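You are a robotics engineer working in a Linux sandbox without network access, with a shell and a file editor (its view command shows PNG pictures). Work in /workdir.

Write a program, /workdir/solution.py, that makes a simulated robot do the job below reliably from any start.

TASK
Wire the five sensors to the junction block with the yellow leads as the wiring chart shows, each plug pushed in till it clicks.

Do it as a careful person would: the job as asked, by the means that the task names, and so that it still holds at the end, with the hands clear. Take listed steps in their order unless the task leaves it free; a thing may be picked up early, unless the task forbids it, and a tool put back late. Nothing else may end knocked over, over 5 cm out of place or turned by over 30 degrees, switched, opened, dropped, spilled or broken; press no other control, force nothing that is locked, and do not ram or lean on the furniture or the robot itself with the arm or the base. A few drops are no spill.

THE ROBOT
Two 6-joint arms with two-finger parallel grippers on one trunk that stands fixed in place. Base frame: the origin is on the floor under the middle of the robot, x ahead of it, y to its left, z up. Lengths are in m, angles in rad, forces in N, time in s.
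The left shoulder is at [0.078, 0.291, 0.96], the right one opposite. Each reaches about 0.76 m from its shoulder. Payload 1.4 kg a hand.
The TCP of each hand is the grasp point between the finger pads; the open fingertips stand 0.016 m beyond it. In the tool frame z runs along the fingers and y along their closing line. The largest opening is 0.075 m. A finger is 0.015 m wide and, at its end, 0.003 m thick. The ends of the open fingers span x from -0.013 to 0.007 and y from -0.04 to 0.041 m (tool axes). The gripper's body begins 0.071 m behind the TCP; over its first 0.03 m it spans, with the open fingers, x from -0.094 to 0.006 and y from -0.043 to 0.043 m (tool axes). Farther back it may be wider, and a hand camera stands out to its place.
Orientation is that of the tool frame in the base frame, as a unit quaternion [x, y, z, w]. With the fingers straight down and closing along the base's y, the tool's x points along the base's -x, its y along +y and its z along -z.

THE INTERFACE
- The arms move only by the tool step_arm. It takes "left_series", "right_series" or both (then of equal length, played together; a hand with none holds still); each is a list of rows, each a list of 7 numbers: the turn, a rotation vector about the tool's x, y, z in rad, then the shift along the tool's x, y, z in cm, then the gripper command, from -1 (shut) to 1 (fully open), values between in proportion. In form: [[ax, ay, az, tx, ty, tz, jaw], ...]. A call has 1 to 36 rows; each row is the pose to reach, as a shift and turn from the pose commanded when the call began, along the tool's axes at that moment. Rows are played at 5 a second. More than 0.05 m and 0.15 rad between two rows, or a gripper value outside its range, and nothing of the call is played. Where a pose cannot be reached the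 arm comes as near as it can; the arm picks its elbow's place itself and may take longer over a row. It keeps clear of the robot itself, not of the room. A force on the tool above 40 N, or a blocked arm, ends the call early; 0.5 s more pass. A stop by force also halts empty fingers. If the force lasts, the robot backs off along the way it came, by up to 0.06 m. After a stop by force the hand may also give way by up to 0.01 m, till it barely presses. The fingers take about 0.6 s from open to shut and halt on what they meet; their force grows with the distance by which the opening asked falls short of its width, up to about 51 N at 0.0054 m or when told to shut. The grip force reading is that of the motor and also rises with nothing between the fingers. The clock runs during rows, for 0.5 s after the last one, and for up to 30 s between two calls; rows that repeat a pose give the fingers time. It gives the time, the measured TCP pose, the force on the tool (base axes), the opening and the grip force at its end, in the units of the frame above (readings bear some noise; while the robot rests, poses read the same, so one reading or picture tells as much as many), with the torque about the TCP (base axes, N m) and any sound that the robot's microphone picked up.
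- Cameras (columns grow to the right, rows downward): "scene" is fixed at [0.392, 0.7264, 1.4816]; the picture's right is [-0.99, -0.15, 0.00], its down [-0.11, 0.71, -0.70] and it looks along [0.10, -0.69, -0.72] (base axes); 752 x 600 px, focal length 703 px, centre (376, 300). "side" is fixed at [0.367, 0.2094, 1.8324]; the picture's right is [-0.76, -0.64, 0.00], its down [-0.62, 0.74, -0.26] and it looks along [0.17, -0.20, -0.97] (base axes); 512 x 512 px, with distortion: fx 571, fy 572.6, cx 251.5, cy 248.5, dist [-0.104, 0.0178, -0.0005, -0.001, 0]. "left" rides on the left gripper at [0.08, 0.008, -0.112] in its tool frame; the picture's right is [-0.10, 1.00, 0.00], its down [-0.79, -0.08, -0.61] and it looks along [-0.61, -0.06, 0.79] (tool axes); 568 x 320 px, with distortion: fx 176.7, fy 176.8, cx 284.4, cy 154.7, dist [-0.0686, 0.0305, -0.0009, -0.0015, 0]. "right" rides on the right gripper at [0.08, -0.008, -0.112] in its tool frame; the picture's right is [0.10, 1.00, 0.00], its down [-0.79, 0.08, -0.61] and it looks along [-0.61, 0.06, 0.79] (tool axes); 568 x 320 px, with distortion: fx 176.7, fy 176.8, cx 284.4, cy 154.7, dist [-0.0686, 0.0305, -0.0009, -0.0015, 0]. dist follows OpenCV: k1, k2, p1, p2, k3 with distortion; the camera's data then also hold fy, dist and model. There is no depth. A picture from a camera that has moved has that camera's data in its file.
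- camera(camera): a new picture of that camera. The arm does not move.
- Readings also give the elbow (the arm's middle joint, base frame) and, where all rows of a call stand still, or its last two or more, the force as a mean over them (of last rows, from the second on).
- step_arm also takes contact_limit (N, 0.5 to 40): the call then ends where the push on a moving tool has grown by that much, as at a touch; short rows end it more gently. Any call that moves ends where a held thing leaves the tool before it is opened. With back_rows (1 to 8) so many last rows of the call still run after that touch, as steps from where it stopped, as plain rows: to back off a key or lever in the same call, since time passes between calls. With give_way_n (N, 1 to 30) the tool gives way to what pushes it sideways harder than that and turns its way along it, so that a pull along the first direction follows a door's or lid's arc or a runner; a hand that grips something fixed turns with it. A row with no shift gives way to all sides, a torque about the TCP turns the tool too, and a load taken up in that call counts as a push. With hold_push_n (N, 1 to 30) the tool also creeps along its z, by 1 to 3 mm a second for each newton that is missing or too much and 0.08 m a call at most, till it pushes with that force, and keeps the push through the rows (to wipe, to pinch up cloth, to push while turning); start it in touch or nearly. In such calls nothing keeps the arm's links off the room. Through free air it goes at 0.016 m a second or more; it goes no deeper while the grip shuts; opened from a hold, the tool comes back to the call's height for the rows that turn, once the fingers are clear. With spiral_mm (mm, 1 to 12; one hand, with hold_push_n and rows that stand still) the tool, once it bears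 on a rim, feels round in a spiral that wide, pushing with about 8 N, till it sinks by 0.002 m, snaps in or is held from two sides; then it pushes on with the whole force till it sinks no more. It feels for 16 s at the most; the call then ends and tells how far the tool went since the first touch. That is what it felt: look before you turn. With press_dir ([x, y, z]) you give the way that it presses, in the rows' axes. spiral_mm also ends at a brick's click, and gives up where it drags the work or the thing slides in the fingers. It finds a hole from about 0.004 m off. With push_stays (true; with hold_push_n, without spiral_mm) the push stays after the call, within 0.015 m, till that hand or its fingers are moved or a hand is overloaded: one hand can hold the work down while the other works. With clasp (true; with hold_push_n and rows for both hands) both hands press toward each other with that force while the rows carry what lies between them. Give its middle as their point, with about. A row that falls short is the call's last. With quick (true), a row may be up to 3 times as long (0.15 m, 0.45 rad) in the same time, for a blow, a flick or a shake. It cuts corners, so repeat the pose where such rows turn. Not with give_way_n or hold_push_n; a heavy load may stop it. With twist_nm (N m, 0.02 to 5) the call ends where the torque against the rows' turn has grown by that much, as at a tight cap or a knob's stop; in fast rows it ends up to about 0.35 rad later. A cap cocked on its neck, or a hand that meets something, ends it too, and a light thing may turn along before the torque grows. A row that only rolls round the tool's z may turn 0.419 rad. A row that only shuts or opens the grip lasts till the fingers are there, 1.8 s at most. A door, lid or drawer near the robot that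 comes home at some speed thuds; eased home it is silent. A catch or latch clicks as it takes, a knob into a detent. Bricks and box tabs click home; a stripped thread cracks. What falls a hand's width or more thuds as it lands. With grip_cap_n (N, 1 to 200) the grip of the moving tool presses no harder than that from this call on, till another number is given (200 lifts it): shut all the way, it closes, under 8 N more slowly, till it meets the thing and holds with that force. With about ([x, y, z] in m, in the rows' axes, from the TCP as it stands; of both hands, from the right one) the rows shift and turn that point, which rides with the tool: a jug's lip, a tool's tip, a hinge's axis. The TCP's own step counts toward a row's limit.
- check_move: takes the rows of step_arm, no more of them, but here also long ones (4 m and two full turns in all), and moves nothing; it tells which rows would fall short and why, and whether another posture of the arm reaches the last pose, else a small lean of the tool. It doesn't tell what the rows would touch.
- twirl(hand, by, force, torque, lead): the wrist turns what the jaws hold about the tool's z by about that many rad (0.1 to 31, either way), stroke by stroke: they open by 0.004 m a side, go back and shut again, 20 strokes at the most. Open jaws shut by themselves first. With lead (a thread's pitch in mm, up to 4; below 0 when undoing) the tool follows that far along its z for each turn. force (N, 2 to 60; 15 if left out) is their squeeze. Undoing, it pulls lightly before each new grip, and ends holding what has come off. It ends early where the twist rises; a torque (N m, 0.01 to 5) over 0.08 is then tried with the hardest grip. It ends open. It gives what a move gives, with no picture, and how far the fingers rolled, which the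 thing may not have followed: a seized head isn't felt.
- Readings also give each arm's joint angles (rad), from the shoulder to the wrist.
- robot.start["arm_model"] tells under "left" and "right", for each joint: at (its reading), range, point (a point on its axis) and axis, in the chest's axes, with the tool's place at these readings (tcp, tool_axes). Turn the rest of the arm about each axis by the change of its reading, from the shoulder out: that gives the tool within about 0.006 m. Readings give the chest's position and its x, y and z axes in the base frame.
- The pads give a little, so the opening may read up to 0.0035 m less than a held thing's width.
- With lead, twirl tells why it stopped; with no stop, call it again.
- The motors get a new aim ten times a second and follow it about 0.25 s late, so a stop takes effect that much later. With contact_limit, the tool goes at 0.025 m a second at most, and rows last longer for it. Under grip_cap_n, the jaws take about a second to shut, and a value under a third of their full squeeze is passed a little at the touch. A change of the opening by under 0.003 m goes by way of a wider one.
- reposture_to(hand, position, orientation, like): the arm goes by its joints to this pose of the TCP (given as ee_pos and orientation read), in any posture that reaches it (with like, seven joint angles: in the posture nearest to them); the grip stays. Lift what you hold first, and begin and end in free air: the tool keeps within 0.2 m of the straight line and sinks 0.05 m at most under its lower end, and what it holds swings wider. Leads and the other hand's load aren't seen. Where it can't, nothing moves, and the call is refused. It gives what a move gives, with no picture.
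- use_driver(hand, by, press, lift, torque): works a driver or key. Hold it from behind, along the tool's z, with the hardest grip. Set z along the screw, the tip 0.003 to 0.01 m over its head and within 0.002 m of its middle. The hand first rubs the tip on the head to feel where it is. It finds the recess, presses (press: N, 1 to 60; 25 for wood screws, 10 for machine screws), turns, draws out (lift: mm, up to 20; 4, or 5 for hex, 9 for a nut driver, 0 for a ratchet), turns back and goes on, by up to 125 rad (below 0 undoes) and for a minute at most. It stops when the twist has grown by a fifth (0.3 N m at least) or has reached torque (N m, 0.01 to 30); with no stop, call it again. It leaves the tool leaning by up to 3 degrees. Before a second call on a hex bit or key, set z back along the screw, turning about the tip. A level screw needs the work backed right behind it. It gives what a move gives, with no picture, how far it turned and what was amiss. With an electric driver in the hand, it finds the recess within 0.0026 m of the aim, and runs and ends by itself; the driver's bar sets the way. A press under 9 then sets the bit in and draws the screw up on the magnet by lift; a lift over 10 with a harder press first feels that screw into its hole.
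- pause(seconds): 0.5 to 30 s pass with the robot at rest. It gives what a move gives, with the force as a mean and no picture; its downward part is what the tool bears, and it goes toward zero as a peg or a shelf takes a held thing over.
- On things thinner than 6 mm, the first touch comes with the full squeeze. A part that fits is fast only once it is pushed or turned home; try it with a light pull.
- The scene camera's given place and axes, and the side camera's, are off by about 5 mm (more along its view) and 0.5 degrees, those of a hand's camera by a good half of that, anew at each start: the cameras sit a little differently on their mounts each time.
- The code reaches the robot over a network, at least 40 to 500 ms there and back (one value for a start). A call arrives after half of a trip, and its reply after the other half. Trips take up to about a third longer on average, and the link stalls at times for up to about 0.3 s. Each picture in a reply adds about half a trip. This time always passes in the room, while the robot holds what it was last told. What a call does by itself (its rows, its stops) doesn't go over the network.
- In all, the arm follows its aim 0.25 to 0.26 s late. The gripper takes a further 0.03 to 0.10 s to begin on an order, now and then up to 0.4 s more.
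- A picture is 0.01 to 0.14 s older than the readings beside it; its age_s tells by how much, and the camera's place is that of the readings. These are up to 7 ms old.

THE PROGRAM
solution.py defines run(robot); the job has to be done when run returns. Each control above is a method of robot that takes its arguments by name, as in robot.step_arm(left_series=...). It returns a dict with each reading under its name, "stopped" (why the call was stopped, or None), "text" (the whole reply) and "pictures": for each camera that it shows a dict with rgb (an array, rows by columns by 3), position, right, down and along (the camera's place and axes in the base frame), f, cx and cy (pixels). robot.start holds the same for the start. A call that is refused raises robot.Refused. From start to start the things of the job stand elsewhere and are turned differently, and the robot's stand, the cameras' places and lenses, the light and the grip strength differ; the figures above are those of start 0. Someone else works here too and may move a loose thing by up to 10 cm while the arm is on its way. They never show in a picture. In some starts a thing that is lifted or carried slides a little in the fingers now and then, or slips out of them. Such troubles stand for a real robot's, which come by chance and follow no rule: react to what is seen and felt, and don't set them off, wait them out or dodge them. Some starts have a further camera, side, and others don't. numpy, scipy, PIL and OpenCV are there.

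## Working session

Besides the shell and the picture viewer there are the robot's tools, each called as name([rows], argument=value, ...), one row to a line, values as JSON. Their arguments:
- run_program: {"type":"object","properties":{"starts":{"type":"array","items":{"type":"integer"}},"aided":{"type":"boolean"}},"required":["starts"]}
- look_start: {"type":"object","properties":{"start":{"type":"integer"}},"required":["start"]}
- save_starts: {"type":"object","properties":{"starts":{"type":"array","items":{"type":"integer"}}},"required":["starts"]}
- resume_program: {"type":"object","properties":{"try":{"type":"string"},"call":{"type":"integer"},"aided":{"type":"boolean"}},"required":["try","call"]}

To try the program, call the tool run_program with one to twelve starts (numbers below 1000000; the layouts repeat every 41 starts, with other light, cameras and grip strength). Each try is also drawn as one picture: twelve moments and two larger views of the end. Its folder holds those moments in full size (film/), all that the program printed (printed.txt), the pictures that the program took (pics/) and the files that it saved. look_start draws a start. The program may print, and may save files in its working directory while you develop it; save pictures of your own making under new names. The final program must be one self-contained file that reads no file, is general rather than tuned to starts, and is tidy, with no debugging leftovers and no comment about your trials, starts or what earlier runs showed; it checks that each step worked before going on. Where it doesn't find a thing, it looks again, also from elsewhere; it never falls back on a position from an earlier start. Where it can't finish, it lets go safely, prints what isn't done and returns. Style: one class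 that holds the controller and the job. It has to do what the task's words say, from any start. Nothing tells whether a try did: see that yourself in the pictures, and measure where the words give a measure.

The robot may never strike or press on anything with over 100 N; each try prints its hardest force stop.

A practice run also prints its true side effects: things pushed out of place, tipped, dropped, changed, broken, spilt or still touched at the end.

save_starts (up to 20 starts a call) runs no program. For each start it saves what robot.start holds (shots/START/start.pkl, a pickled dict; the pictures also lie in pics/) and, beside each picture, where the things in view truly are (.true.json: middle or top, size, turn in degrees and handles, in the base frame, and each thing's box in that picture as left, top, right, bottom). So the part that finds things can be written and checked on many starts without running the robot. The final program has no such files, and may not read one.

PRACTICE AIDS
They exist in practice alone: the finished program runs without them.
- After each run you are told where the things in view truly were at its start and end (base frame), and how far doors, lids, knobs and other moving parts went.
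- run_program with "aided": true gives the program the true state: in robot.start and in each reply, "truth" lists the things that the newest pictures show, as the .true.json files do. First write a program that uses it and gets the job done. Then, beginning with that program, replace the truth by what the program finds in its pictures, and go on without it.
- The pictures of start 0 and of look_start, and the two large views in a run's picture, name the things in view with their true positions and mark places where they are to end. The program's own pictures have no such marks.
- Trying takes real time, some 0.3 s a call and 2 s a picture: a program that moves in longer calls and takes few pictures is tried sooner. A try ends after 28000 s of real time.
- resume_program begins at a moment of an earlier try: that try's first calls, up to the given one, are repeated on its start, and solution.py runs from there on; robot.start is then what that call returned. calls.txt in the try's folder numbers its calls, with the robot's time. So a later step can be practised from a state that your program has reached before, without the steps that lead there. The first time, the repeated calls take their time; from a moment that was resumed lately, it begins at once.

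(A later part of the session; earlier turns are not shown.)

```bash
cd /workdir && cat src/00_head.py src/10_kin.py src/15_clear.py src/20_move.py
```

```text
"""Wire five sensors to the junction block as the wiring chart shows."""
import functools
import itertools
from types import SimpleNamespace as Record

import cv2
import numpy as np
from scipy.optimize import least_squares, linear_sum_assignment
from scipy.spatial.transform import Rotation

HANDS = {"left": 1, "right": -1}
UP = np.array([0.0, 0.0, 1.0])
MM = 0.001

COLOURS = {"blue": (35, 90, 195), "red": (195, 35, 40), "purple": (135, 70, 185),
           "orange": (240, 120, 30), "green": (35, 135, 65), "yellow": (215, 205, 35),
           "white": (235, 235, 235), "dark": (50, 50, 53), "steel": (160, 165, 170),
           "wood": (175, 145, 105)}
YELLOW, WHITE, DARK, STEEL, WOOD = range(5, 10)

# The mounting plate in mm, from the mouth of the middle port: x away from the labels, y along it.
# The sensors bear stripes of the first five colours. WALLS are spots on the far faces.
PORT_Y = (84, 42, 0, -42, -84)
SENSOR_Y = (305, 235, 165, -185, -275)
SENSOR_X, SENSOR_Z, PLATE_Z, TABLE_Z = 2, 8, -26, -32
SOCKETS = np.array([(0, y, 0) for y in PORT_Y] + [(SENSOR_X, y, SENSOR_Z) for y in SENSOR_Y]) * MM
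PORTS, SENSORS = range(5), range(5, 10)
WALLS = np.array([(22.2, y, -23) for y in PORT_Y] + [(19.7, y, -19) for y in SENSOR_Y]) * MM
NAMES = [f"port {p + 1}" for p in PORTS] + [f"the {c} sensor" for c in list(COLOURS)[:YELLOW]]

# The chart in mm, from the middle of its foot: x to the right, y up the leaning card.
CARD, CARD_LEAN = np.array([(-210, 0, -150, 210, 300, 0)]) * MM, np.radians(30)
SQUARE_X, DIGIT_X, ROW_Y = -178, 136, (32, 75, 118, 161, 204)
DIGITS = (((-3, 8), (1, 12), (1, -12)),
          ((-6, 5), (-5, 10), (0, 12), (5, 10), (5, 5), (-5, -9), (-5, -12), (5, -12)),
          ((-6, 7), (-4, 11), (0, 12), (5, 10), (5, 4), (0, 1), (6, -2), (5, -10), (0, -12),
           (-5, -10), (-6, -5)),
          ((3, -12), (3, 12), (0, 12), (-7, -7), (7, -7)),
          ((5, 12), (-5, 12), (-5, 1), (0, 4), (6, 1), (5, -10), (0, -12), (-5, -10), (-6, -6)))

# A plug from its tip back, in mm: where each part begins and ends, its radius and its look.
BLACK, METAL, CABLE = range(3)
PLUG = ((0, 10, 2.2, METAL), (10, 19, 6.3, METAL), (19, 40.5, 5.8, BLACK), (40.5, 51, 3.1, BLACK),
        (51, 59, 2, CABLE))
PLUG_RADIUS, PIN_RADIUS, CABLE_RADIUS, LEAD = 0.0065, 0.0022, 0.002, 0.504
PIN, WAIST, GRIP, TAIL = 0.010, 0.028, 0.033, 0.051

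# The hand in its tool frame.
FINGER_APEX = np.array([0.006, 0.0387, 0.0145])
FINGER = np.array([(7, 0, 15), (-4, 0, 15), (7, 3, 15), (7, 0, -60), (7, 30, -50),
                   (-94, 0, -50)]) * MM
AJAR, PINCH, CRUISE = 0.022, 0.0075, 0.16
LIGHT, GENTLE, FIRM = 3, 6, 200

# The trunk and the arms' pedestals as boxes, from the chest.
TRUNK = np.array([(-0.2, -0.44, -0.2, 0.16, 0.44, -0.097), (0, 0.25, -0.2, 0.11, 0.35, 0.04),
                  (0, -0.35, -0.2, 0.11, -0.25, 0.04)])
JOINT_STIFFNESS = np.array([80, 80, 80, 12, 12, 12])
JOINT_LAG = np.array([0.005, 0.012, 0.009, 0.010, 0.009, 0.007])

# What is calibrated for each arm, and the spread expected of it.
BASE, OFFSET, SAG, MOUNT, LOCAL = (slice(0, 3), slice(3, 9), slice(9, 13), slice(13, 19),
                                   slice(19, 25))
SPREAD = np.r_[[0.012] * 3, 0.015, 0.01, 0.015, 0.035, 0.025, 0.05, [0.008] * 4,
               [0.003] * 3, [0.007] * 3, [0.0012] * 3, [0.004] * 3]


def unit(v):
    v = np.asarray(v, float)
    return v / np.maximum(np.linalg.norm(v, axis=-1, keepdims=True), 1e-12)


def distance(a, b):
    return np.linalg.norm(np.subtract(a, b), axis=-1)


def turn(v):
    return Rotation.from_rotvec(v).as_matrix()


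def pose(rotation, position):
    matrix = np.eye(4)
    matrix[:3, :3], matrix[:3, 3] = rotation, position
    return matrix


def axes(z, x):
    """The rotation with this z axis and its x axis nearest to x."""
    z = unit(z)
    x = unit(np.asarray(x, float) - np.dot(x, z) * z)
    return np.column_stack([x, np.cross(z, x), z])


def nudge(v):
    """A pose from a shift and a rotation vector."""
    return pose(turn(v[3:]), v[:3])


def between(a, b):
    """The shift and rotation vector that lead from pose a to pose b, in a's axes."""
    step = np.linalg.inv(a) @ b
    return np.r_[step[:3, 3], Rotation.from_matrix(step[:3, :3]).as_rotvec()]


def apply(matrix, points):
    return np.asarray(points, float) @ matrix[:3, :3].T + matrix[:3, 3]


def shifted(matrix, by):
    return pose(matrix[:3, :3], matrix[:3, 3] + by)


def gap(points, boxes):
    """The distance of each point from each box (low corner, high corner); negative inside."""
    out = np.maximum(boxes[:, :3] - points[:, None], points[:, None] - boxes[:, 3:])
    return np.linalg.norm(np.maximum(out, 0), axis=2) + np.minimum(out.max(2), 0)


def project(view, points, place=None):
    """Pixels of world points; what lies behind the camera lands far outside the picture."""
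    place = view.pose if place is None else place
    local = (np.asarray(points, float) - place[:3, 3]) @ place[:3, :3]
    depth = np.maximum(local[..., 2], 1e-5)
    x, y = np.clip(local[..., 0] / depth, -3, 3), np.clip(local[..., 1] / depth, -3, 3)
    k1, k2, p1, p2, k3 = view.dist
    r = x * x + y * y
    gain = 1 + r * (k1 + r * (k2 + r * k3))
    u = x * gain + 2 * p1 * x * y + p2 * (r + 2 * x * x)
    v = y * gain + p1 * (r + 2 * y * y) + 2 * p2 * x * y
    return np.stack([view.K[0, 0] * u + view.K[0, 2], view.K[1, 1] * v + view.K[1, 2]], -1)


def sight(view, pixels):
    """Unit directions of pixels in the world."""
    pixels = np.asarray(pixels, float)
    flat = cv2.undistortPointsIter(pixels.reshape(-1, 1, 2), view.K, view.dist, None, None,
                                   (3, 30, 1e-8)).reshape(-1, 2)
    rays = np.c_[flat, np.ones(len(flat))] @ view.pose[:3, :3].T
    return unit(rays).reshape(pixels.shape[:-1] + (3,))


def at_height(view, pixels, z):
    rays, eye = sight(view, pixels), view.pose[:3, 3]
    return eye + rays * (z - eye[2]) / np.minimum(rays[..., 2:], -1e-3)


def sample(image, pixels, outside=0.0):
    """The image at a 2-D array of pixels."""
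    pixels = np.clip(pixels, -10, 5000).astype(np.float32)
    return cv2.remap(image, pixels[..., 0], pixels[..., 1], cv2.INTER_LINEAR,
                     borderValue=(outside,) * 4)


def blur(image, sigma):
    return cv2.GaussianBlur(image, (0, 0), sigma)


def ramp(value, low, high):
    return np.clip((value - low) / (high - low), 0, 1)


class Wiring:
    """The controller of both arms and the wiring job."""

    def __init__(self, robot):
        self.robot = robot
        self.reading = dict(robot.start)
        self.links = {hand: self.measure_links(hand) for hand in HANDS}
        self.error = {hand: np.zeros(len(SPREAD)) for hand in HANDS}
        self.doubt = {hand: np.diag(SPREAD ** 2) for hand in HANDS}
        self.aim = {hand: self.joints(hand) for hand in HANDS}
        self.load = {hand: np.zeros(6) for hand in HANDS}
        self.pull = {hand: np.zeros(6) for hand in HANDS}
        self.sounds = []
        self.fixed_at = dict(self.aim)
        self.jaw = {hand: 0.075 for hand in HANDS}
        self.pattern = self.plug_pattern()
        self.plate = None
        self.table = None
        self.chart = None
        self.cameras = {}
        self.wiring = {}
        self.seated = set()
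        self.layout = None

    # ---------------------------------------------------------------- kinematics

    def measure_links(self, hand):
        """Link lengths and joint ranges, from the arm model turned to a square posture."""
        model = self.robot.start["arm_model"][hand]
        square = np.array([0, 0, 0, np.pi / 2, 0, np.pi / 2, 0])
        chain, points, ranges = pose(np.eye(3), self.robot.start["chest position"]), [], []
        for joint, along in zip((0, 1, 3, 4, 5, 6), (2, 1, 1, 1, 2, 0)):
            point = apply(chain, model["point"][joint])
            axis = chain[:3, :3] @ unit(model["axis"][joint])
            rotation = turn(axis * (square[joint] - model["at"][joint]))
            chain = pose(rotation, point - rotation @ point) @ chain
            points.append(point)
            ranges.append(np.sort(np.sign(axis[along]) * (model["range"][joint] - square[joint])))
        fore, tcp = points[3] - points[2], apply(chain, model["tcp"])
        return Record(foot=np.r_[points[0][:2], points[1][2]], shoulder=(points[1] - points[0])[0],
                      upper=(points[2] - points[1])[2], fore=np.hypot(fore[0], fore[2]),
                      bend=np.arctan2(fore[0], fore[2]), wrist=(points[4] - points[3])[0],
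                      tool=np.array([points[5][2] - tcp[2], 0, tcp[0] - points[4][0]]),
                      ranges=np.array(ranges))

    def forward(self, hand, q):
        arm = self.links[hand]
        fore, pitch = q[1] + q[2] + arm.bend, q[1] + q[2] + q[3]
        reach = (arm.shoulder + arm.upper * np.sin(q[1]) + arm.fore * np.sin(fore)
                 + arm.wrist * np.cos(pitch))
        height = arm.upper * np.cos(q[1]) + arm.fore * np.cos(fore) - arm.wrist * np.sin(pitch)
        a, b, c, d, e = turn([[0, 0, q[0]], [0, pitch, 0], [0, 0, q[4]], [q[5], 0, 0],
                              [0, np.pi / 2, 0]])
        rotation = a @ b @ c @ d @ e
        return pose(rotation, arm.foot + a @ [reach, 0, height] + rotation @ arm.tool)

    def inverse(self, hand, tool):
        """Joint angles for a pose; beyond reach the elbow's angle leaves its range."""
        arm = self.links[hand]
        centre = apply(tool, -arm.tool) - arm.foot
        swing = np.arctan2(centre[1], centre[0])
        m = turn([0, 0, -swing]) @ tool[:3, :3]
        pitch = np.arctan2(-m[2, 2], m[0, 2])
        reach = np.hypot(centre[0], centre[1]) - arm.shoulder - arm.wrist * np.cos(pitch)
        height = centre[2] + arm.wrist * np.sin(pitch)
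        cosine = (reach ** 2 + height ** 2 - arm.upper ** 2 - arm.fore ** 2) / (
            2 * arm.upper * arm.fore)
        elbow = np.arccos(max(cosine, -1)) if cosine <= 1 else 1 - cosine
        lean = np.arctan2(reach, height) - np.arctan2(arm.fore * np.sin(elbow),
                                                      arm.upper + arm.fore * np.cos(elbow))
        return np.array([swing, lean, elbow - arm.bend, pitch - lean - elbow + arm.bend,
                         np.arcsin(np.clip(m[1, 2], -1, 1)), np.arctan2(m[1, 0], m[1, 1])])

    def jacobian(self, hand, q, point):
        """How a point of the tool moves with each joint."""
        here = apply(self.forward(hand, q), point)
        return np.array([apply(self.forward(hand, q + 1e-5 * step), point) - here
                         for step in np.eye(6)]).T / 1e-5

    def margin(self, hand, q):
        """How far (rad) a posture is from the joints' ends and from a straight elbow."""
        arm = self.links[hand]
        return min((q - arm.ranges[:, 0]).min(), (arm.ranges[:, 1] - q).min(),
                   (q[2] + arm.bend - 0.2) / 2)

    def read_pose(self, hand):
        return pose(Rotation.from_quat(self.reading[hand + "_orientation"]).as_matrix(),
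                    self.reading[hand + "_ee_pos"])

    def joints(self, hand):
        return self.inverse(hand, self.read_pose(hand))

    @staticmethod
    def joint_error(q, error):
        pitch = q[1] + q[2] + q[3]
        load = [2 * np.sin(q[1]) - 1, np.cos(q[1] + q[2]) - 1, np.cos(pitch),
                np.sin(pitch) * np.sin(q[4])]
        return error[OFFSET] + np.r_[0, error[SAG] * load, 0]

    def kinship(self, hand, q):
        """How much of the error seen at the last camera fix still holds in posture q."""
        return np.exp(-np.linalg.norm(q - self.fixed_at[hand]) / 0.8)

    def tool(self, hand, q=None, error=None):
        """Where the tool truly is when the joints read q."""
        q = self.joints(hand) if q is None else q
        error = self.error[hand] if error is None else error
        arm = shifted(self.forward(hand, q + self.joint_error(q, error)), error[BASE])
        return arm @ nudge(error[LOCAL] * self.kinship(hand, q))

    def posture(self, hand, tool):
        """The joint readings at which the tool truly has this pose."""
        error = self.error[hand]
        tool = shifted(tool, -error[BASE])
        q = self.inverse(hand, tool) - error[OFFSET]
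        tool = tool @ nudge(-error[LOCAL] * self.kinship(hand, q))
        return self.inverse(hand, tool) - self.joint_error(q, error)

    # ----------------------------------------------------------------- clearance

    @staticmethod
    def fittings():
        """The plate, the block and the sensors as boxes in the plate's frame."""
        return np.array([(-55, -340, TABLE_Z, 35, 350, PLATE_Z), (-40, -110, TABLE_Z, 22, 110, 0)]
                        + [(-38, y - 25, TABLE_Z, 20, y + 25, SENSOR_Z) for y in SENSOR_Y]) * MM

    def obstacles(self):
        """The block, the sensors and the seated plugs as boxes in the plate's frame."""
        return np.vstack([self.fittings()[1:]] + [
            np.tile(SOCKETS[s], 2) + np.array([-5, -5, 0, 5, 5, 40]) * MM for s in self.seated])

    def on_plate(self, points):
        return apply(np.linalg.inv(self.plate), points)

    def ground(self, points):
        """The height of the table or the plate under each of these points."""
        low, high = self.fittings()[0].reshape(2, 3)
        points = self.on_plate(points)
        above_plate = ((points > low) & (points < high))[..., :2].all(-1)
        return self.table + (PLATE_Z - TABLE_Z) * MM * above_plate

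    @staticmethod
    def hand_balls(opening):
        """Balls that cover the fingers, the gripper and the camera: centres and radii."""
        balls = [(-44, 0, z, 33) for z in (-120, -150, -180, -205)]
        balls += [(87, 0, -125, 17), (55, 0, -132, 8), (20, 0, -138, 8)]
        for side in (1, -1):
            balls += [(x, 30 * side, -86, 17) for x in (-80, -44, -8)]
            for t in np.linspace(0.1, 1, 6):
                y = side * (opening / MM / 2 + 1.5 + 18 * t)
                balls += [(5 - 3 * t, y, 14 - 60 * t, 2 + 6 * t),
                          (-2 - 84 * t, y, 14 - 68 * t, 2 + 6 * t)]
        balls = np.array(balls) * MM
        return balls[:, :3], balls[:, 3]

    def room(self, hand, tool, push=None, point=None):
        """The hand's clearance (m) in a pose, where 0.1 rad to a joint's end counts as 1 cm."""
        aim = self.posture(hand, tool)
        if self.margin(hand, aim) < 0:
            return 0.1 * self.margin(hand, aim)
        room = 0.1 * self.margin(hand, aim)
        if push is not None:
            aim = aim + self.strain(hand, aim, push, point)
        centres, radii = self.hand_balls(AJAR)
        balls, chest = apply(tool, centres), self.robot.start["chest position"]
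        boxes = [*self.obstacles(), (-1, -1, -1, 1, 1, TABLE_Z * MM - 0.008),
                 (-0.1, -1, -1, 1, -0.5, 0.08)]
        gaps = [gap(self.on_plate(balls), np.array(boxes)), gap(balls - chest, TRUNK),
                gap(apply(self.forward(hand, aim), centres) - chest, TRUNK)]
        if self.chart is not None:
            gaps.append(gap(apply(np.linalg.inv(self.chart), balls), CARD) - 0.012)
        return min(room, 0.1 * self.margin(hand, aim), (np.hstack(gaps).min(1) - radii).min())

    def nearest_posture(self, hand, tool):
        """A posture within the joints' ranges that has the tool at or near this pose."""
        arm = self.links[hand]
        for _ in range(30):
            q = self.posture(hand, tool)
            if q[2] + arm.bend > 0.3:
                break
            tool = shifted(tool, 0.005 * unit((arm.foot - tool[:3, 3]) * [1, 1, 0]))
        return np.clip(q, arm.ranges[:, 0] + 0.03, arm.ranges[:, 1] - 0.03)

    # -------------------------------------------------------------------- motion

    def note(self, reply):
        self.reading = reply
        self.sounds += str(reply.get("heard", "")).replace(",", " ").split()
        return reply

    def force(self, hand):
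        return np.array(self.reading.get(hand + "_mean force",
                                         self.reading[hand + "_contact_force"]))

    def rows(self, hand, origin, postures):
        origin = self.forward(hand, origin)
        moves = [between(origin, self.forward(hand, q)) for q in postures]
        return {hand + "_series": [np.r_[m[3:], 100 * m[:3], self.jaw[hand] / 0.0375 - 1].tolist()
                                   for m in moves]}

    def relax(self, hand):
        """Command the arm to be where it is, so that its command is known again."""
        here = self.read_pose(hand)
        self.aim[hand] = self.joints(hand)
        self.load[hand] = self.pull[hand] = np.zeros(6)
        for away in (0, 0.005, 0.015):
            goal = shifted(here, [away, 0, away])
            try:
                self.note(self.robot.reposture_to(
                    hand=hand, position=goal[:3, 3].tolist(),
                    orientation=Rotation.from_matrix(goal[:3, :3]).as_quat().tolist(),
                    like=list(self.reading[hand + "_joint angles"])))
            except self.robot.Refused:
                continue
            self.aim[hand] = self.inverse(hand, goal)
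            return

    def play(self, hand, postures, **options):
        """Command these postures in turn, in steps short enough; True if all were played."""
        path = [self.aim[hand]]
        for goal in postures:
            start = path[-1]
            for count in itertools.count(1):
                steps = [start + (goal - start) * k / count for k in range(count + 1)]
                tools = [self.forward(hand, q) for q in steps]
                moves = np.array([between(a, b) for a, b in zip(tools, tools[1:])])
                if (np.linalg.norm(moves.reshape(-1, 2, 3), axis=2) < (0.04, 0.14)).all():
                    break
            path += steps[1:]
        for first in range(0, len(path) - 1, 36):
            part = path[first:first + 37]
            reply = self.note(self.robot.step_arm(**self.rows(hand, part[0], part[1:]), **options))
            self.aim[hand] = part[-1]
            if reply["stopped"] or "out of reach" in reply["text"]:
                self.relax(hand)
                return False
        return True

    def set_jaw(self, hand, opening, rows=2, **options):
        self.jaw[hand] = opening
        return self.play(hand, [self.aim[hand]] * rows, **options)

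    @staticmethod
    def lag(q):
        """How far each joint trails its command through friction."""
        return JOINT_LAG * [1, 0.55 + 1.1 * max(np.sin(q[1]), 0), 1, 1, 1, 1]

    def strain(self, hand, q, push, point):
        """How far the commands must lead the soft joints for a point of the tool to push so."""
        return self.jacobian(hand, q, point).T @ push / JOINT_STIFFNESS

    def glide(self, hand, goal, step=0.02, push=(0, 0, 0), point=(0, 0, 0), urge=2.0, **options):
        """Take the tool along a straight line, at its end pushing with a point of it.

        Each joint's command leads by its friction; a joint that fell short before leads by more,
        up to urge times as much.
        """
        q = self.joints(hand)
        start = self.tool(hand)
        move = between(start, goal)
        before = self.load[hand]
        after = self.pull[hand] + self.strain(hand, self.posture(hand, goal), push, point)
        count = int(np.ceil(max(np.linalg.norm(move[:3]) / step, np.linalg.norm(move[3:]) / 0.1,
                                np.abs(after - before).max() / 0.015, 1)))
        lead, path = self.aim[hand] - q - before, []
        for k in range(1, count + 1):
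            ahead = self.posture(hand, start @ nudge(move * k / count))
            way, lag = np.sign(ahead - q), self.lag(ahead)
            share = ramp(np.abs(ahead - q) * count, 0.0005, 0.002)
            lead = np.clip(lead + share * (way * np.maximum(way * lead, 0.7 * lag) - lead),
                           -urge * lag, urge * lag)
            path.append(ahead + lead + before + (after - before) * k / count)
            q = ahead
        self.load[hand] = after
        return self.play(hand, path + path[-1:], **options)

    def settle(self, hand, goal, point, within, tries=4):
        """Close in on a pose until a point of the tool is within these x, y, z bounds of it.

        What the joints trail by beyond their friction is the pull of a cable, and is made up for.
        """
        for _ in range(tries):
            if (np.abs(apply(goal, point) - apply(self.tool(hand), point)) < within).all():
                break
            lag = self.lag(self.joints(hand))
            lead = self.aim[hand] - self.joints(hand) - self.load[hand]
            pull = self.pull[hand] + lead - np.clip(lead, -1.5 * lag, 1.5 * lag)
            self.load[hand] = self.pull[hand] = np.clip(pull, -7 * lag, 7 * lag)
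            self.glide(hand, goal, 0.008)

    def route(self, hand, goal, height):
        """Postures up to this height over the plate, across, and down."""
        first, last = self.joints(hand), self.nearest_posture(hand, goal)
        if self.parked(hand):
            first[0] = 0.6 * HANDS[hand]
        ends = np.array([self.tool(hand, first)[:3, 3], goal[:3, 3]])
        tops = np.c_[ends[:, :2], np.maximum(ends[:, 2], self.plate[2, 3] + height)]
        count = int(max(np.linalg.norm(tops[1] - tops[0]) / 0.035,
                        np.abs(last - first).max() / 0.12)) + 2
        rise, fall = ((tops - ends)[:, 2] / 0.035 + 2).astype(int)
        stations = [(0, p) for p in np.linspace(ends[0], tops[0], rise)[1:-1]]
        stations += zip(np.linspace(0, 1, count), np.linspace(*tops, count))
        stations += [(1, p) for p in np.linspace(tops[1], ends[1], fall)[1:-1]]
        path = []
        for share, place in stations:
            rotation = self.tool(hand, first + share * (last - first))[:3, :3]
            path.append(self.nearest_posture(hand, pose(rotation, place)))
        return path + [last]

    def travel(self, hand, goal, height=CRUISE):
        path = self.route(hand, goal, height)
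        self.load[hand] = self.pull[hand] = np.zeros(6)
        return self.play(hand, path + path[-1:])

    def parked(self, hand):
        return HANDS[hand] * self.joints(hand)[0] > 1.5

    def park(self, hand):
        """Swing an arm out to its side, clear of the other arm and of the cameras' views."""
        if self.parked(hand):
            return
        ahead, aside = (np.array([HANDS[hand] * swing, -0.1, 0.15, 1.35, 0, 0])
                        for swing in (0.6, 1.75))
        path = [ahead] if self.plate is None else self.route(hand, self.tool(hand, ahead), 0.2)
        self.load[hand] = self.pull[hand] = np.zeros(6)
        self.play(hand, path + [aside])
```

```bash
cd /workdir && cat src/30_plate.py src/35_chart.py src/40_plug.py
```

```text
    # -------------------------------------------------- cameras and the mounting plate

    def view_of(self, name, picture):
        rotation = np.column_stack([picture["right"], picture["down"], picture["along"]])
        view = Record(name=name, rgb=np.asarray(picture["rgb"], np.float32), fixed=False,
                      pose=pose(Rotation.from_matrix(rotation).as_matrix(), picture["position"]),
                      K=np.array([[picture["f"], 0, picture["cx"]],
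                                  [0, picture.get("fy", picture["f"]), picture["cy"]], [0, 0, 1]]),
                      dist=np.array(picture.get("dist", np.zeros(5)), float))
        if name in HANDS:
            view.q, view.opening = self.joints(name), self.reading[name + "_opening"]
            view.mount = np.linalg.inv(self.read_pose(name)) @ view.pose
            view.pose = self.eye(view)
        view.pose = self.cameras.get(name, view.pose)
        return view

    def eye(self, view, error=None):
        """Where a hand's camera truly was."""
        error = self.error[view.name] if error is None else error
        return self.tool(view.name, view.q, error) @ view.mount @ nudge(error[MOUNT])

    def look(self, name, fix=True):
        """A new picture; a hand's picture also corrects that arm's calibration."""
        view = self.view_of(name, self.robot.camera(camera=name)["pictures"][name])
        if name in HANDS and fix:
            self.fix_hand(view)
        return view

    def plate_edges(self):
        """Points on the plate's colour edges: place, outward normal, both colours, weight."""
        rows = []

        def edge(a, b, z, normal, inner, outer, weight, count):
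            for t in (np.arange(count) + 0.5) / count:
                x, y = np.add(a, np.subtract(b, a) * t)
                rows.append([x * MM, y * MM, z * MM, *normal, 0, inner, outer, weight])

        for y, s in itertools.product(PORT_Y, (1, -1)):
            edge((-33.4, y + 12.3 * s), (-16.8, y + 12.3 * s), 0, (0, s), WHITE, YELLOW, 1, 5)
            edge((-34.35, y + 6 * s), (-34.35, y + 11.5 * s), 0, (-1, 0), WHITE, YELLOW, 1, 2)
            edge((-15.75, y + 6 * s), (-15.75, y + 11.5 * s), 0, (1, 0), WHITE, YELLOW, 1, 3)
        for stripe, y in enumerate(SENSOR_Y):
            edge((-34.85, y - 21), (-34.85, y + 21), SENSOR_Z, (-1, 0), WHITE, DARK, 0.7, 8)
            edge((-20.25, y - 21), (-20.25, y + 21), SENSOR_Z, (1, 0), WHITE, stripe, 1, 8)
            edge((-12.2, y - 21), (-12.2, y + 21), SENSOR_Z, (1, 0), stripe, DARK, 1, 8)
            for s in (1, -1):
                side = y + 23.35 * s
                edge((-18.8, side), (-13.7, side), SENSOR_Z, (0, s), stripe, DARK, 1, 3)
                edge((-33.4, side), (-21.8, side), SENSOR_Z, (0, s), WHITE, DARK, 0.7, 3)
        edge((20.2, -105), (20.2, 105), -1, (1, 0), YELLOW, STEEL, 0.7, 30)
        edge((-54.5, -330), (-54.5, 340), TABLE_Z + 4, (-1, 0), STEEL, WOOD, 0.2, 40)
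        rows = np.array(rows)
        return Record(points=rows[:, :3], normals=rows[:, 3:6], inner=rows[:, 6].astype(int),
                      outer=rows[:, 7].astype(int), weight=rows[:, 8])

    def plate_patches(self):
        """Points inside the plate's coloured areas, and their colours."""
        rows = []
        for y, s in itertools.product(PORT_Y, (1, -1)):
            rows += [(x, y + 9 * s, 0, WHITE) for x in (-31, -25, -20)]
            rows += [(x, y + d * s, 0, YELLOW) for x, d in ((-25, 17), (-11, 12), (15, 6), (2, 16))]
        for (stripe, y), d in itertools.product(enumerate(SENSOR_Y), range(-18, 19, 9)):
            rows += [(x, y + d, SENSOR_Z, colour) for x, colour in
                     ((-15.5, stripe), (-17, stripe), (-22.5, WHITE), (-9, DARK))]
        rows = np.array(rows)
        return rows[:, :3] * MM, rows[:, 3].astype(int)

    @staticmethod
    def colour_maps(rgb):
        """How much each pixel looks like each colour up to DARK."""
        value = rgb.max(2)
        tint, level = (rgb + 8) / (value[..., None] + 8), value / np.percentile(value, 75)
        maps = []
        for index, colour in enumerate(list(COLOURS.values())[:DARK]):
            gap = (tint - np.add(colour, 8) / (max(colour) + 8)) ** 2
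            gap = gap @ (1, 1, 0.3 if index == YELLOW else 1)
            floor = 0.55 if index == WHITE else 0.2
            maps.append(np.exp(-gap / (0.03 if index >= YELLOW else 0.05))
                        * ramp(level, floor, floor + 0.25))
        return np.array(maps + [ramp(level, 0.65, 0.45)], np.float32)

    def match_colours(self, view, doubt):
        """The camera correction, drawn from its doubt, that best lays the plate on its colours."""
        points, colours = self.plate_patches()
        points = apply(np.linalg.inv(view.pose) @ self.plate, points)
        maps = np.pad(self.colour_maps(view.rgb) - 0.25, ((0, 0), (1, 1), (1, 1)))
        root, random = np.linalg.cholesky(doubt), np.random.default_rng(0)
        draws = np.vstack([np.zeros(6), 1.3 * random.normal(size=(2500, 6))])
        for stage, sigma in enumerate((3, 2, 1.5, 1)):
            soft = np.array([blur(m, sigma) for m in maps])
            soft[:, [0, -1]] = soft[:, :, [0, -1]] = 0
            moves = draws @ root.T
            local = (points - moves[:, None, :3]) @ turn(moves[:, 3:])
            u, v = np.moveaxis(np.round(project(view, local, np.eye(4))).astype(int) + 1, -1, 0)
            score = soft[colours, v.clip(0, soft.shape[1] - 1), u.clip(0, soft.shape[2] - 1)]
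            best = draws[np.argsort(0.3 * (draws ** 2).sum(1) - score.sum(1))[:20]]
            draws = np.vstack([best, np.repeat(best, 50, 0)
                               + 0.35 * 0.7 ** stage * random.normal(size=(1000, 6))])
        return root @ best[0]

    def match_edges(self, view, place, edges, reach):
        """Seek each edge point along its normal: points, pixels, normals, weights, total weight."""
        points = apply(self.plate, edges.points)
        outward = edges.normals @ self.plate[:3, :3].T * MM
        pixels = project(view, points, place)
        along = project(view, points + np.cross(outward, UP), place) - pixels
        normals = unit(along[:, ::-1] * (1, -1))
        scale = (normals * (project(view, points + outward, place) - pixels)).sum(1)
        normals *= np.sign(scale)[:, None]
        steps = np.arange(-reach - 2, reach + 2.01, 0.5)
        profile = sample(view.rgb, pixels[:, None] + steps[:, None] * normals[:, None])
        palette = np.array(list(COLOURS.values()), float)
        inner, outer = palette[edges.inner], palette[edges.outer]
        contrast = np.linalg.norm(inner - outer, axis=1)[:, None]
        wanted = np.hstack([inner, outer])[:, None]
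        seen = np.concatenate([profile[:, :-6], profile[:, 6:]], 2)
        gain = (seen * wanted).sum(2) / (wanted ** 2).sum(2)
        misfit = np.linalg.norm(seen - gain[..., None] * wanted, axis=2) / (gain * contrast + 1)
        slope = ((profile[:, 1:-5] - profile[:, 5:-1]) * (inner - outer)[:, None]).sum(2)
        slope /= contrast ** 2
        before, here, after, misfit = slope[:, :-2], slope[:, 1:-1], slope[:, 2:], misfit[:, 1:-1]
        merit = np.where((here >= before) & (here > after) & (misfit < 0.45) & (here > 0.15),
                         here * (0.7 - misfit), -1)
        best = np.arange(len(merit)), merit.argmax(1)
        offset = steps[4:-4][best[1]] + 0.25 * (before - after)[best] / np.minimum(
            (before - 2 * here + after)[best], -1e-6)
        weight = (edges.weight * ramp(np.abs(scale), 0.15, 0.7)
                  * ramp(np.linalg.norm(along, axis=1), 0, 1)
                  * ((pixels > 4) & (pixels < np.array(view.rgb.shape[1::-1]) - 5)).all(1))
        found = (merit[best] > 0) & (weight > 0)
        pixels = pixels + offset[:, None] * normals
        return points[found], pixels[found], normals[found], weight[found], weight.sum()

    def register(self, view, doubt):
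        """The camera correction that fits the plate, with its remaining doubt; None if unsure."""
        move, edges = self.match_colours(view, doubt), self.plate_edges()
        whiten = np.linalg.inv(np.linalg.cholesky(doubt))
        for reach in (5, 3, 2, 1.5):
            points, pixels, normals, weight, total = self.match_edges(
                view, view.pose @ nudge(move), edges, reach)

            def miss(v):
                return ((project(view, points, view.pose @ nudge(v)) - pixels) * normals).sum(1)

            def cost(v):
                r = miss(v) / (0.3 * reach)
                return np.r_[np.sign(r) * np.sqrt(np.log1p(r * r)) * weight, whiten @ v]

            fit = least_squares(cost, move, x_scale=np.sqrt(np.diag(doubt)), max_nfev=25)
            move = fit.x
        support = weight[np.abs(miss(move)) < 0.7].sum()
        view.support = support, total
        if support < max(30, 0.45 * total):
            return None
        return move, np.linalg.inv(fit.jac.T @ fit.jac)

    def fix_hand(self, view):
        """Update an arm's calibration from how its camera sees the plate."""
        hand = view.name
        error, keep = self.error[hand], np.ones(len(SPREAD))
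        keep[LOCAL] = 0.97 * self.kinship(hand, view.q)
        error *= keep
        doubt = self.doubt[hand] * np.outer(keep, keep) + np.diag((1 - keep ** 2) * SPREAD ** 2)
        self.fixed_at[hand], self.doubt[hand] = view.q, doubt
        view.pose = self.eye(view)
        slope = np.array([between(view.pose, self.eye(view, error + 1e-5 * step)) / 1e-5
                          for step in np.eye(len(SPREAD))]).T
        before = slope @ doubt @ slope.T
        found = self.register(view, before)
        if found:
            gain = doubt @ slope.T @ np.linalg.inv(before)
            error += gain @ found[0]
            doubt += gain @ (found[1] - before) @ gain.T
            view.pose, view.fixed = self.eye(view), True

    def fix_fingers(self, views):
        """Calibrate a camera's mount from the open fingertips, dark in all of these views."""
        view, hand = views[-1], views[-1].name
        error, doubt = self.error[hand], self.doubt[hand]
        bright = np.max([v.rgb.max(2) / np.percentile(v.rgb.max(2), 75) for v in views], 0)

        def tips(e):
            return project(view, FINGER_APEX * [[1, 1, 1], [1, -1, 1]],
                           view.mount @ nudge(e[MOUNT])).ravel()

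        grid = np.stack(np.meshgrid(np.arange(-14, 14.1, 0.25), np.arange(-14, 24.1, 0.25)), -1)
        seen = []
        for guess in tips(error).reshape(2, 2):
            patch = sample(bright.astype(np.float32), guess + grid)
            dark = patch < 0.5 * np.percentile(patch, 5) + 0.5 * min(np.percentile(patch, 70), 1.1)
            _, labels, stats, _ = cv2.connectedComponentsWithStats(dark.astype(np.uint8))
            if len(stats) < 2:
                return False
            finger = grid[labels == 1 + stats[1:, cv2.CC_STAT_AREA].argmax()]
            top = finger[:, 1].min()
            seen += [guess[0] + finger[finger[:, 1] < top + 1.3, 0].mean(), guess[1] + top]
        miss = seen - tips(error)
        if np.abs(miss).max() > 13 or np.abs(miss[:2] - miss[2:]).max() > 7:
            return False
        slope = np.array([(tips(error + 1e-5 * step) - tips(error)) / 1e-5
                          for step in np.eye(len(SPREAD))]).T
        gain = doubt @ slope.T @ np.linalg.inv(slope @ doubt @ slope.T + 0.4 ** 2 * np.eye(4))
        error += gain @ miss
        doubt -= gain @ slope @ doubt
        return True

    def find_plate(self, view):
        """Seek the level plate anywhere before the robot; True if this view shows it."""
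        cell, (points, colours) = 0.004, self.plate_patches()
        xs, ys = np.arange(0.05, 0.95, cell), np.arange(-0.8, 0.8, cell)
        maps, best = self.colour_maps(view.rgb), (0,)
        maps[:YELLOW] = maps[:YELLOW].max(0)
        for z in np.arange(0.65, 0.9, 0.02):
            pixels = project(view, np.stack(np.meshgrid(xs, ys, [z], indexing="ij"), -1)[:, :, 0])
            flat = np.pad([blur(sample(m, pixels), 0.8) for m in maps], ((0,), (90,), (90,)))
            for yaw in np.arange(-0.3, 0.31, 0.025):
                cells = np.round(points @ turn(yaw * UP).T / cell).astype(int) + 90
                score = sum(flat[c, i:i + len(xs), j:j + len(ys)]
                            for c, (i, j, _) in zip(colours, cells))
                i, j = np.unravel_index(score.argmax(), score.shape)
                best = max(best, (score[i, j], xs[i], ys[j], z, yaw))
        if best[0] < 0.15 * len(points):
            return False
        self.plate = pose(turn(best[4] * UP), best[1:4])
        slope = np.array([between(view.pose, self.plate @ nudge(1e-5 * step)
                                  @ np.linalg.inv(self.plate) @ view.pose) / 1e-5
                          for step in np.eye(6)]).T
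        spread = np.diag([0.006, 0.015, 0.015, 0.0003, 0.0003, 0.02]) ** 2
        found = self.register(view, slope @ spread @ slope.T)
        if not found:
            return False
        self.plate = view.pose @ np.linalg.inv(view.pose @ nudge(found[0])) @ self.plate
        self.plate = pose(axes(UP, self.plate[:3, 0]), self.plate[:3, 3])
        self.table = self.plate[2, 3] + TABLE_Z * MM
        return True

    # ------------------------------------------------------------ the wiring chart

    def cards(self, places):
        """The chart's poses for rows of x and y on the plate's axes, and its turn."""
        poses = np.tile(np.eye(4), (len(places), 1, 1))
        poses[:, :3, :3] = turn(places * UP) @ axes((-np.cos(CARD_LEAN), 0, np.sin(CARD_LEAN)),
                                                    (0, -1, 0))
        poses[:, :3, 3] = places * [1, 1, 0] + (TABLE_Z + 4) * MM * UP
        return self.plate @ poses

    def fit_chart(self, views, place, spread, draws):
        """The place near this one where the chart's colours best match the views, and how well."""
        marks = [(SQUARE_X + d, d, 0) for d in (-10, 0, 10)] + [(x, 0, 2) for x in (-201, 170)]
        marks += [(DIGIT_X + 17 * a, 11 * b, 1) for a in (1, -1) for b in (1, -1)]
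        marks = np.array([(x, y + d, kind) for x, d, kind in marks for y in ROW_Y])
        kinds, points = np.eye(3)[marks[:, 2]], marks * [MM, MM, 0]
        maps = [self.colour_maps(view.rgb) for view in views]
        maps = [blur(np.dstack([m[:YELLOW].max(0), m[YELLOW], 0.3 * m[WHITE]]), 1.5) for m in maps]

        def score(offsets):
            cards = self.cards(place + offsets)
            world = points @ cards[:, :3, :3].transpose(0, 2, 1) + cards[:, None, :3, 3]
            seen = sum(sample(m, project(view, world)) for m, view in zip(maps, views))
            return np.sqrt((seen * kinds).sum(2) / len(views)).mean(1)

        offsets, match = self.climb(score, spread, draws)
        return place + offsets, match

    def read_rows(self, view, card):
        """For each row of the chart, how well it shows each colour and each digit."""
        patch = np.stack(np.meshgrid(np.arange(-20, 21), np.arange(-22, 23), [0]), -1)[:, :, 0]
        glyphs = [blur(cv2.polylines(np.zeros((35, 27), np.float32), [np.add(digit, (13, 17))],
                                     False, 1, 5), 1.5) for digit in DIGITS]
        palette = np.log(np.array(list(COLOURS.values())[:YELLOW]) + 10)
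        maps, votes = self.colour_maps(view.rgb), np.zeros((2, len(ROW_Y), 5))
        for row, y in enumerate(ROW_Y):
            square = project(view, apply(card, (0.3 * patch + (SQUARE_X, y, 0)) * MM))
            if sample(maps[:YELLOW].max(0), square).min() > 0.2:
                tint = np.log(sample(view.rgb, square).mean((0, 1)) + 10)
                votes[0, row] = np.exp(-(tint - palette).var(1) / 0.1)
            field = project(view, apply(card, (patch + (DIGIT_X, y, 0)) * MM))
            ink = -sample(view.rgb[..., :2].mean(2), field, np.nan)
            if np.isfinite(ink).all() and sample(maps[YELLOW], field).mean() > 0.25:
                fits = np.array([cv2.matchTemplate(ink, glyph, cv2.TM_CCOEFF_NORMED).max()
                                 for glyph in glyphs])
                votes[1, row] = ramp(fits.max(), 0.7, 0.9) * np.exp(25 * (fits - fits.max()))
        return votes

    def read_chart(self, views):
        """Find the chart and read which sensor goes to which port; True if beyond doubt."""
        place, match = self.fit_chart(views, np.array([0.35, 0, 0]), [0.2, 0.3, 0.45], 30000)
        votes = np.zeros((2, len(ROW_Y), 5))
        for view in views:
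            seen, _ = self.fit_chart([view], place, [0.015, 0.015, 0.04], 500)
            votes += self.read_rows(view, self.cards(seen[None])[0])
        orders = np.array(list(itertools.permutations(range(5))))
        totals = votes[:, np.arange(5), orders].sum(2)
        self.p('chart', place, match, np.diff(np.sort(totals)[:, -2:]).ravel(), *orders[totals.argmax(1)])  #DEV
        if np.diff(np.sort(totals)[:, -2:]).min() < 0.6:
            return False
        self.chart = self.cards(place[None])[0]
        for colour, port in orders[totals.argmax(1)].T.tolist():
            self.wiring.update({SENSORS[colour]: port, port: SENSORS[colour]})
        return True

    # ------------------------------------------------------ seeing plugs and leads

    def camera_in_hand(self, view):
        return view.mount @ nudge(self.error[view.name][MOUNT])

    def finger_mask(self, view):
        """1 where a view is free of its hand's fingers."""
        mask = np.ones(view.rgb.shape[:2], np.float32)
        if view.name in HANDS:
            for side in (1, -1):
                finger = project(view, (FINGER + [0, view.opening / 2, 0]) * [1, side, 1],
                                 self.camera_in_hand(view))
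                cv2.fillConvexPoly(mask, cv2.convexHull(np.round(finger).astype(np.int32)), 0)
                mask[int(finger[3, 1]):, 160:-160] = 0
        return mask

    def lead_maps(self, view):
        """How black, metallic and cable-yellow each pixel is against the wood, and if it counts."""
        if not hasattr(view, "maps"):
            rgb = view.rgb + 4
            r, g, b = np.moveaxis(rgb, 2, 0)
            wooden = (r > 1.15 * b) & (r < 2.3 * b) & (g < 0.97 * r) & (g > 0.65 * r) & (r > 60)
            wood = np.median(rgb[wooden], 0) if wooden.sum() > 500 else COLOURS["wood"]
            r, g, b = np.moveaxis(np.log(rgb / wood), 2, 0)
            cable = ramp(g - b, 0.1, 0.35) * ramp(g - r, 0, 0.07) * ramp(g, -1.6, -1.1)
            black = ramp(np.exp(g), 0.7, 0.3) * (1 - cable) * ramp(b - r, -0.15, 0.15)
            metal = ramp(b - r, 0.04, 0.25) * (1 - 0.6 * black)
            maps = np.dstack([black, metal, cable, np.ones_like(g)]).astype(np.float32)
            view.maps = blur(maps * self.finger_mask(view)[..., None], 0.5)
        return view.maps

    @staticmethod
    def plug_pattern():
        """Points in and around a plug: along, across, pixels further out; each map's weight."""
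        rows = []
        for begin, end, radius, look in PLUG:
            count, weights = round((end - begin) / 2.2), np.r_[np.eye(3)[look], -0.5]
            covered = 0.3 * np.eye(4)[CABLE] * (radius > 5)
            for along, side in itertools.product(
                    begin + (np.arange(count) + 0.5) * (end - begin) / count, (1, -1)):
                for share, out in ((0.75, 1.3), (0.25, 2.5)) if radius > 5 else ((0.35, 1.5),):
                    rows.append([along * MM, side * share * radius * MM, 0, *weights + covered])
                    rows.append([along * MM, side * radius * MM, side * out, *-weights])
        rows += [[along * MM, across * MM, 0, -0.5, -1, 0, 0.5]
                 for along in (-1.2, -3) for across in (-1, 0, 1)]
        rows = np.array(rows)
        return rows[:, :3].T, rows[:, 3:] / (0.5 * len(rows))

    def plug_score(self, view, tips, ways):
        """How well plugs with these tips, pointing these ways, match a view: 1 at best."""
        (along, across, out), weights = self.pattern
        rays = tips - view.pose[:3, 3]
        across = across + out * (rays @ view.pose[:3, 2:3]) / view.K[0, 0]
        points = (tips[:, None] - along[:, None] * ways[:, None]
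                  + across[..., None] * unit(np.cross(ways, rays))[:, None])
        return (sample(self.lead_maps(view), project(view, points)) * weights).sum((1, 2))

    @staticmethod
    def climb(score, spread, draws=1500):
        """The offsets within about this spread that maximise a score, and that score."""
        random = np.random.default_rng(0)
        tries = np.vstack([np.zeros(len(spread)), random.uniform(-1, 1, (draws, len(spread)))])
        for width in (0.15, 0.07, 0.03, 0.012, 0):
            values = score(tries * spread)
            best = tries[np.argsort(-values)[:8]]
            tries = np.vstack([best, np.repeat(best, 20, 0)
                               + width * random.normal(size=(160, len(spread)))])
        return best[0] * spread, values.max()

    def fit_plug(self, view, waist, way, reach, swing, draws=1500):
        """The lying plug that a view shows near this one."""
        def plugs(offsets):
            return waist + offsets * [1, 1, 0], turn(offsets * UP) @ way

        def score(offsets):
            waists, ways = plugs(offsets)
            return self.plug_score(view, waists + WAIST * ways, ways)

        offsets, match = self.climb(score, [reach, reach, swing], draws)
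        waist, way = plugs(offsets)
        return Record(waist=waist, way=way, match=match)

    def find_plugs(self, view):
        """All that looks like a plug lying on the table or the plate."""
        cell = 0.002
        grid = np.stack(np.meshgrid(np.arange(-0.14, 0.42, cell), np.arange(-0.56, 0.58, cell),
                                    [TABLE_Z * MM + PLUG_RADIUS], indexing="ij"), -1)[:, :, 0]
        flat = sample(self.lead_maps(view), project(view, apply(self.plate, grid)))
        black = flat[..., BLACK]
        spots = blur(black - cv2.morphologyEx(black, cv2.MORPH_OPEN, np.ones((17, 17))), 2)
        near_cable = cv2.dilate(blur(flat[..., CABLE], 1), np.ones((41, 41))) > 0.15
        peaks = (spots == cv2.dilate(spots, np.ones((5, 5)))) & (spots > 0.25) & near_cable
        eye, plugs = self.on_plate(view.pose[:3, 3]), []
        for place in grid[peaks][np.argsort(-spots[peaks])]:
            ray = place + np.arange(0, 0.08, 0.003)[:, None] * (eye - place) / (eye - place)[2]
            if gap(ray, self.obstacles()).min() > 0.001 and len(plugs) < 40:
                ray = apply(self.plate, ray)
                waist = ray[2 if self.ground(ray[2]) > self.table else 0]
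                plugs.append(self.fit_plug(view, waist, self.plate[:3, 1], 0.007, np.pi, 700))
        return plugs

    def trace(self, view, plugs):
        """Follow the yellow line from each plug's tail.

        Gives the cost of the best lead-long line between each two plugs, and each plug's own line.
        """
        step, bends = 0.008, np.linspace(-0.45, 0.45, 11)
        _, _, cable, valid = np.moveaxis(self.lead_maps(view), 2, 0)
        cable = cable - cv2.morphologyEx(cable, cv2.MORPH_OPEN, np.ones((15, 15)))
        toll = valid - cable + 0.35 * (1 - valid)
        tails = np.array([plug.waist - (TAIL - WAIST) * plug.way for plug in plugs])[:, :2]
        headings = np.array([np.arctan2(plug.way[1], plug.way[0]) for plug in plugs])
        costs, lines = np.full((len(plugs),) * 2, float(LEAD / step)), []
        for index, tail in enumerate(tails):
            paths, heading, cost = tail[None, None], headings[[index]] + np.pi, np.zeros(1)
            for count in range(1, round(LEAD / step) + 3):
                heading = (heading[:, None] + bends).ravel()
                cost = (cost[:, None] + 4 * bends ** 2).ravel()
                at = (np.repeat(paths[:, -1], len(bends), 0)
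                      + step * np.c_[np.cos(heading), np.sin(heading)])
                points = np.c_[at, np.full(len(at), self.table + 0.002 + 0.004 / count)]
                cost = cost + sample(toll, project(view, points[None]), 0.35)[0]
                order = np.argsort(cost)
                cells = np.round(np.c_[at / 0.002, heading / 0.2][order]) @ [1, 2e3, 4e6]
                keep = order[np.sort(np.unique(cells, return_index=True)[1])[:400]]
                at, heading, cost = at[keep], heading[keep], cost[keep]
                paths = np.hstack([paths[keep // len(bends)], at[:, None]])
                arrival = (cost[:, None] + ((at[:, None] - tails) ** 2).sum(2) / 0.005 ** 2
                           + 4 * (1 - np.cos(heading[:, None] - headings))
                           + ((count * step - LEAD) / 0.008) ** 2)
                costs[index] = np.minimum(costs[index], arrival.min(0))
                if count == 28:
                    lines.append(Record(cost=cost[0], points=np.c_[
                        paths[0], np.full(count + 1, self.table + CABLE_RADIUS)]))
        return np.minimum(costs, costs.T), lines
```

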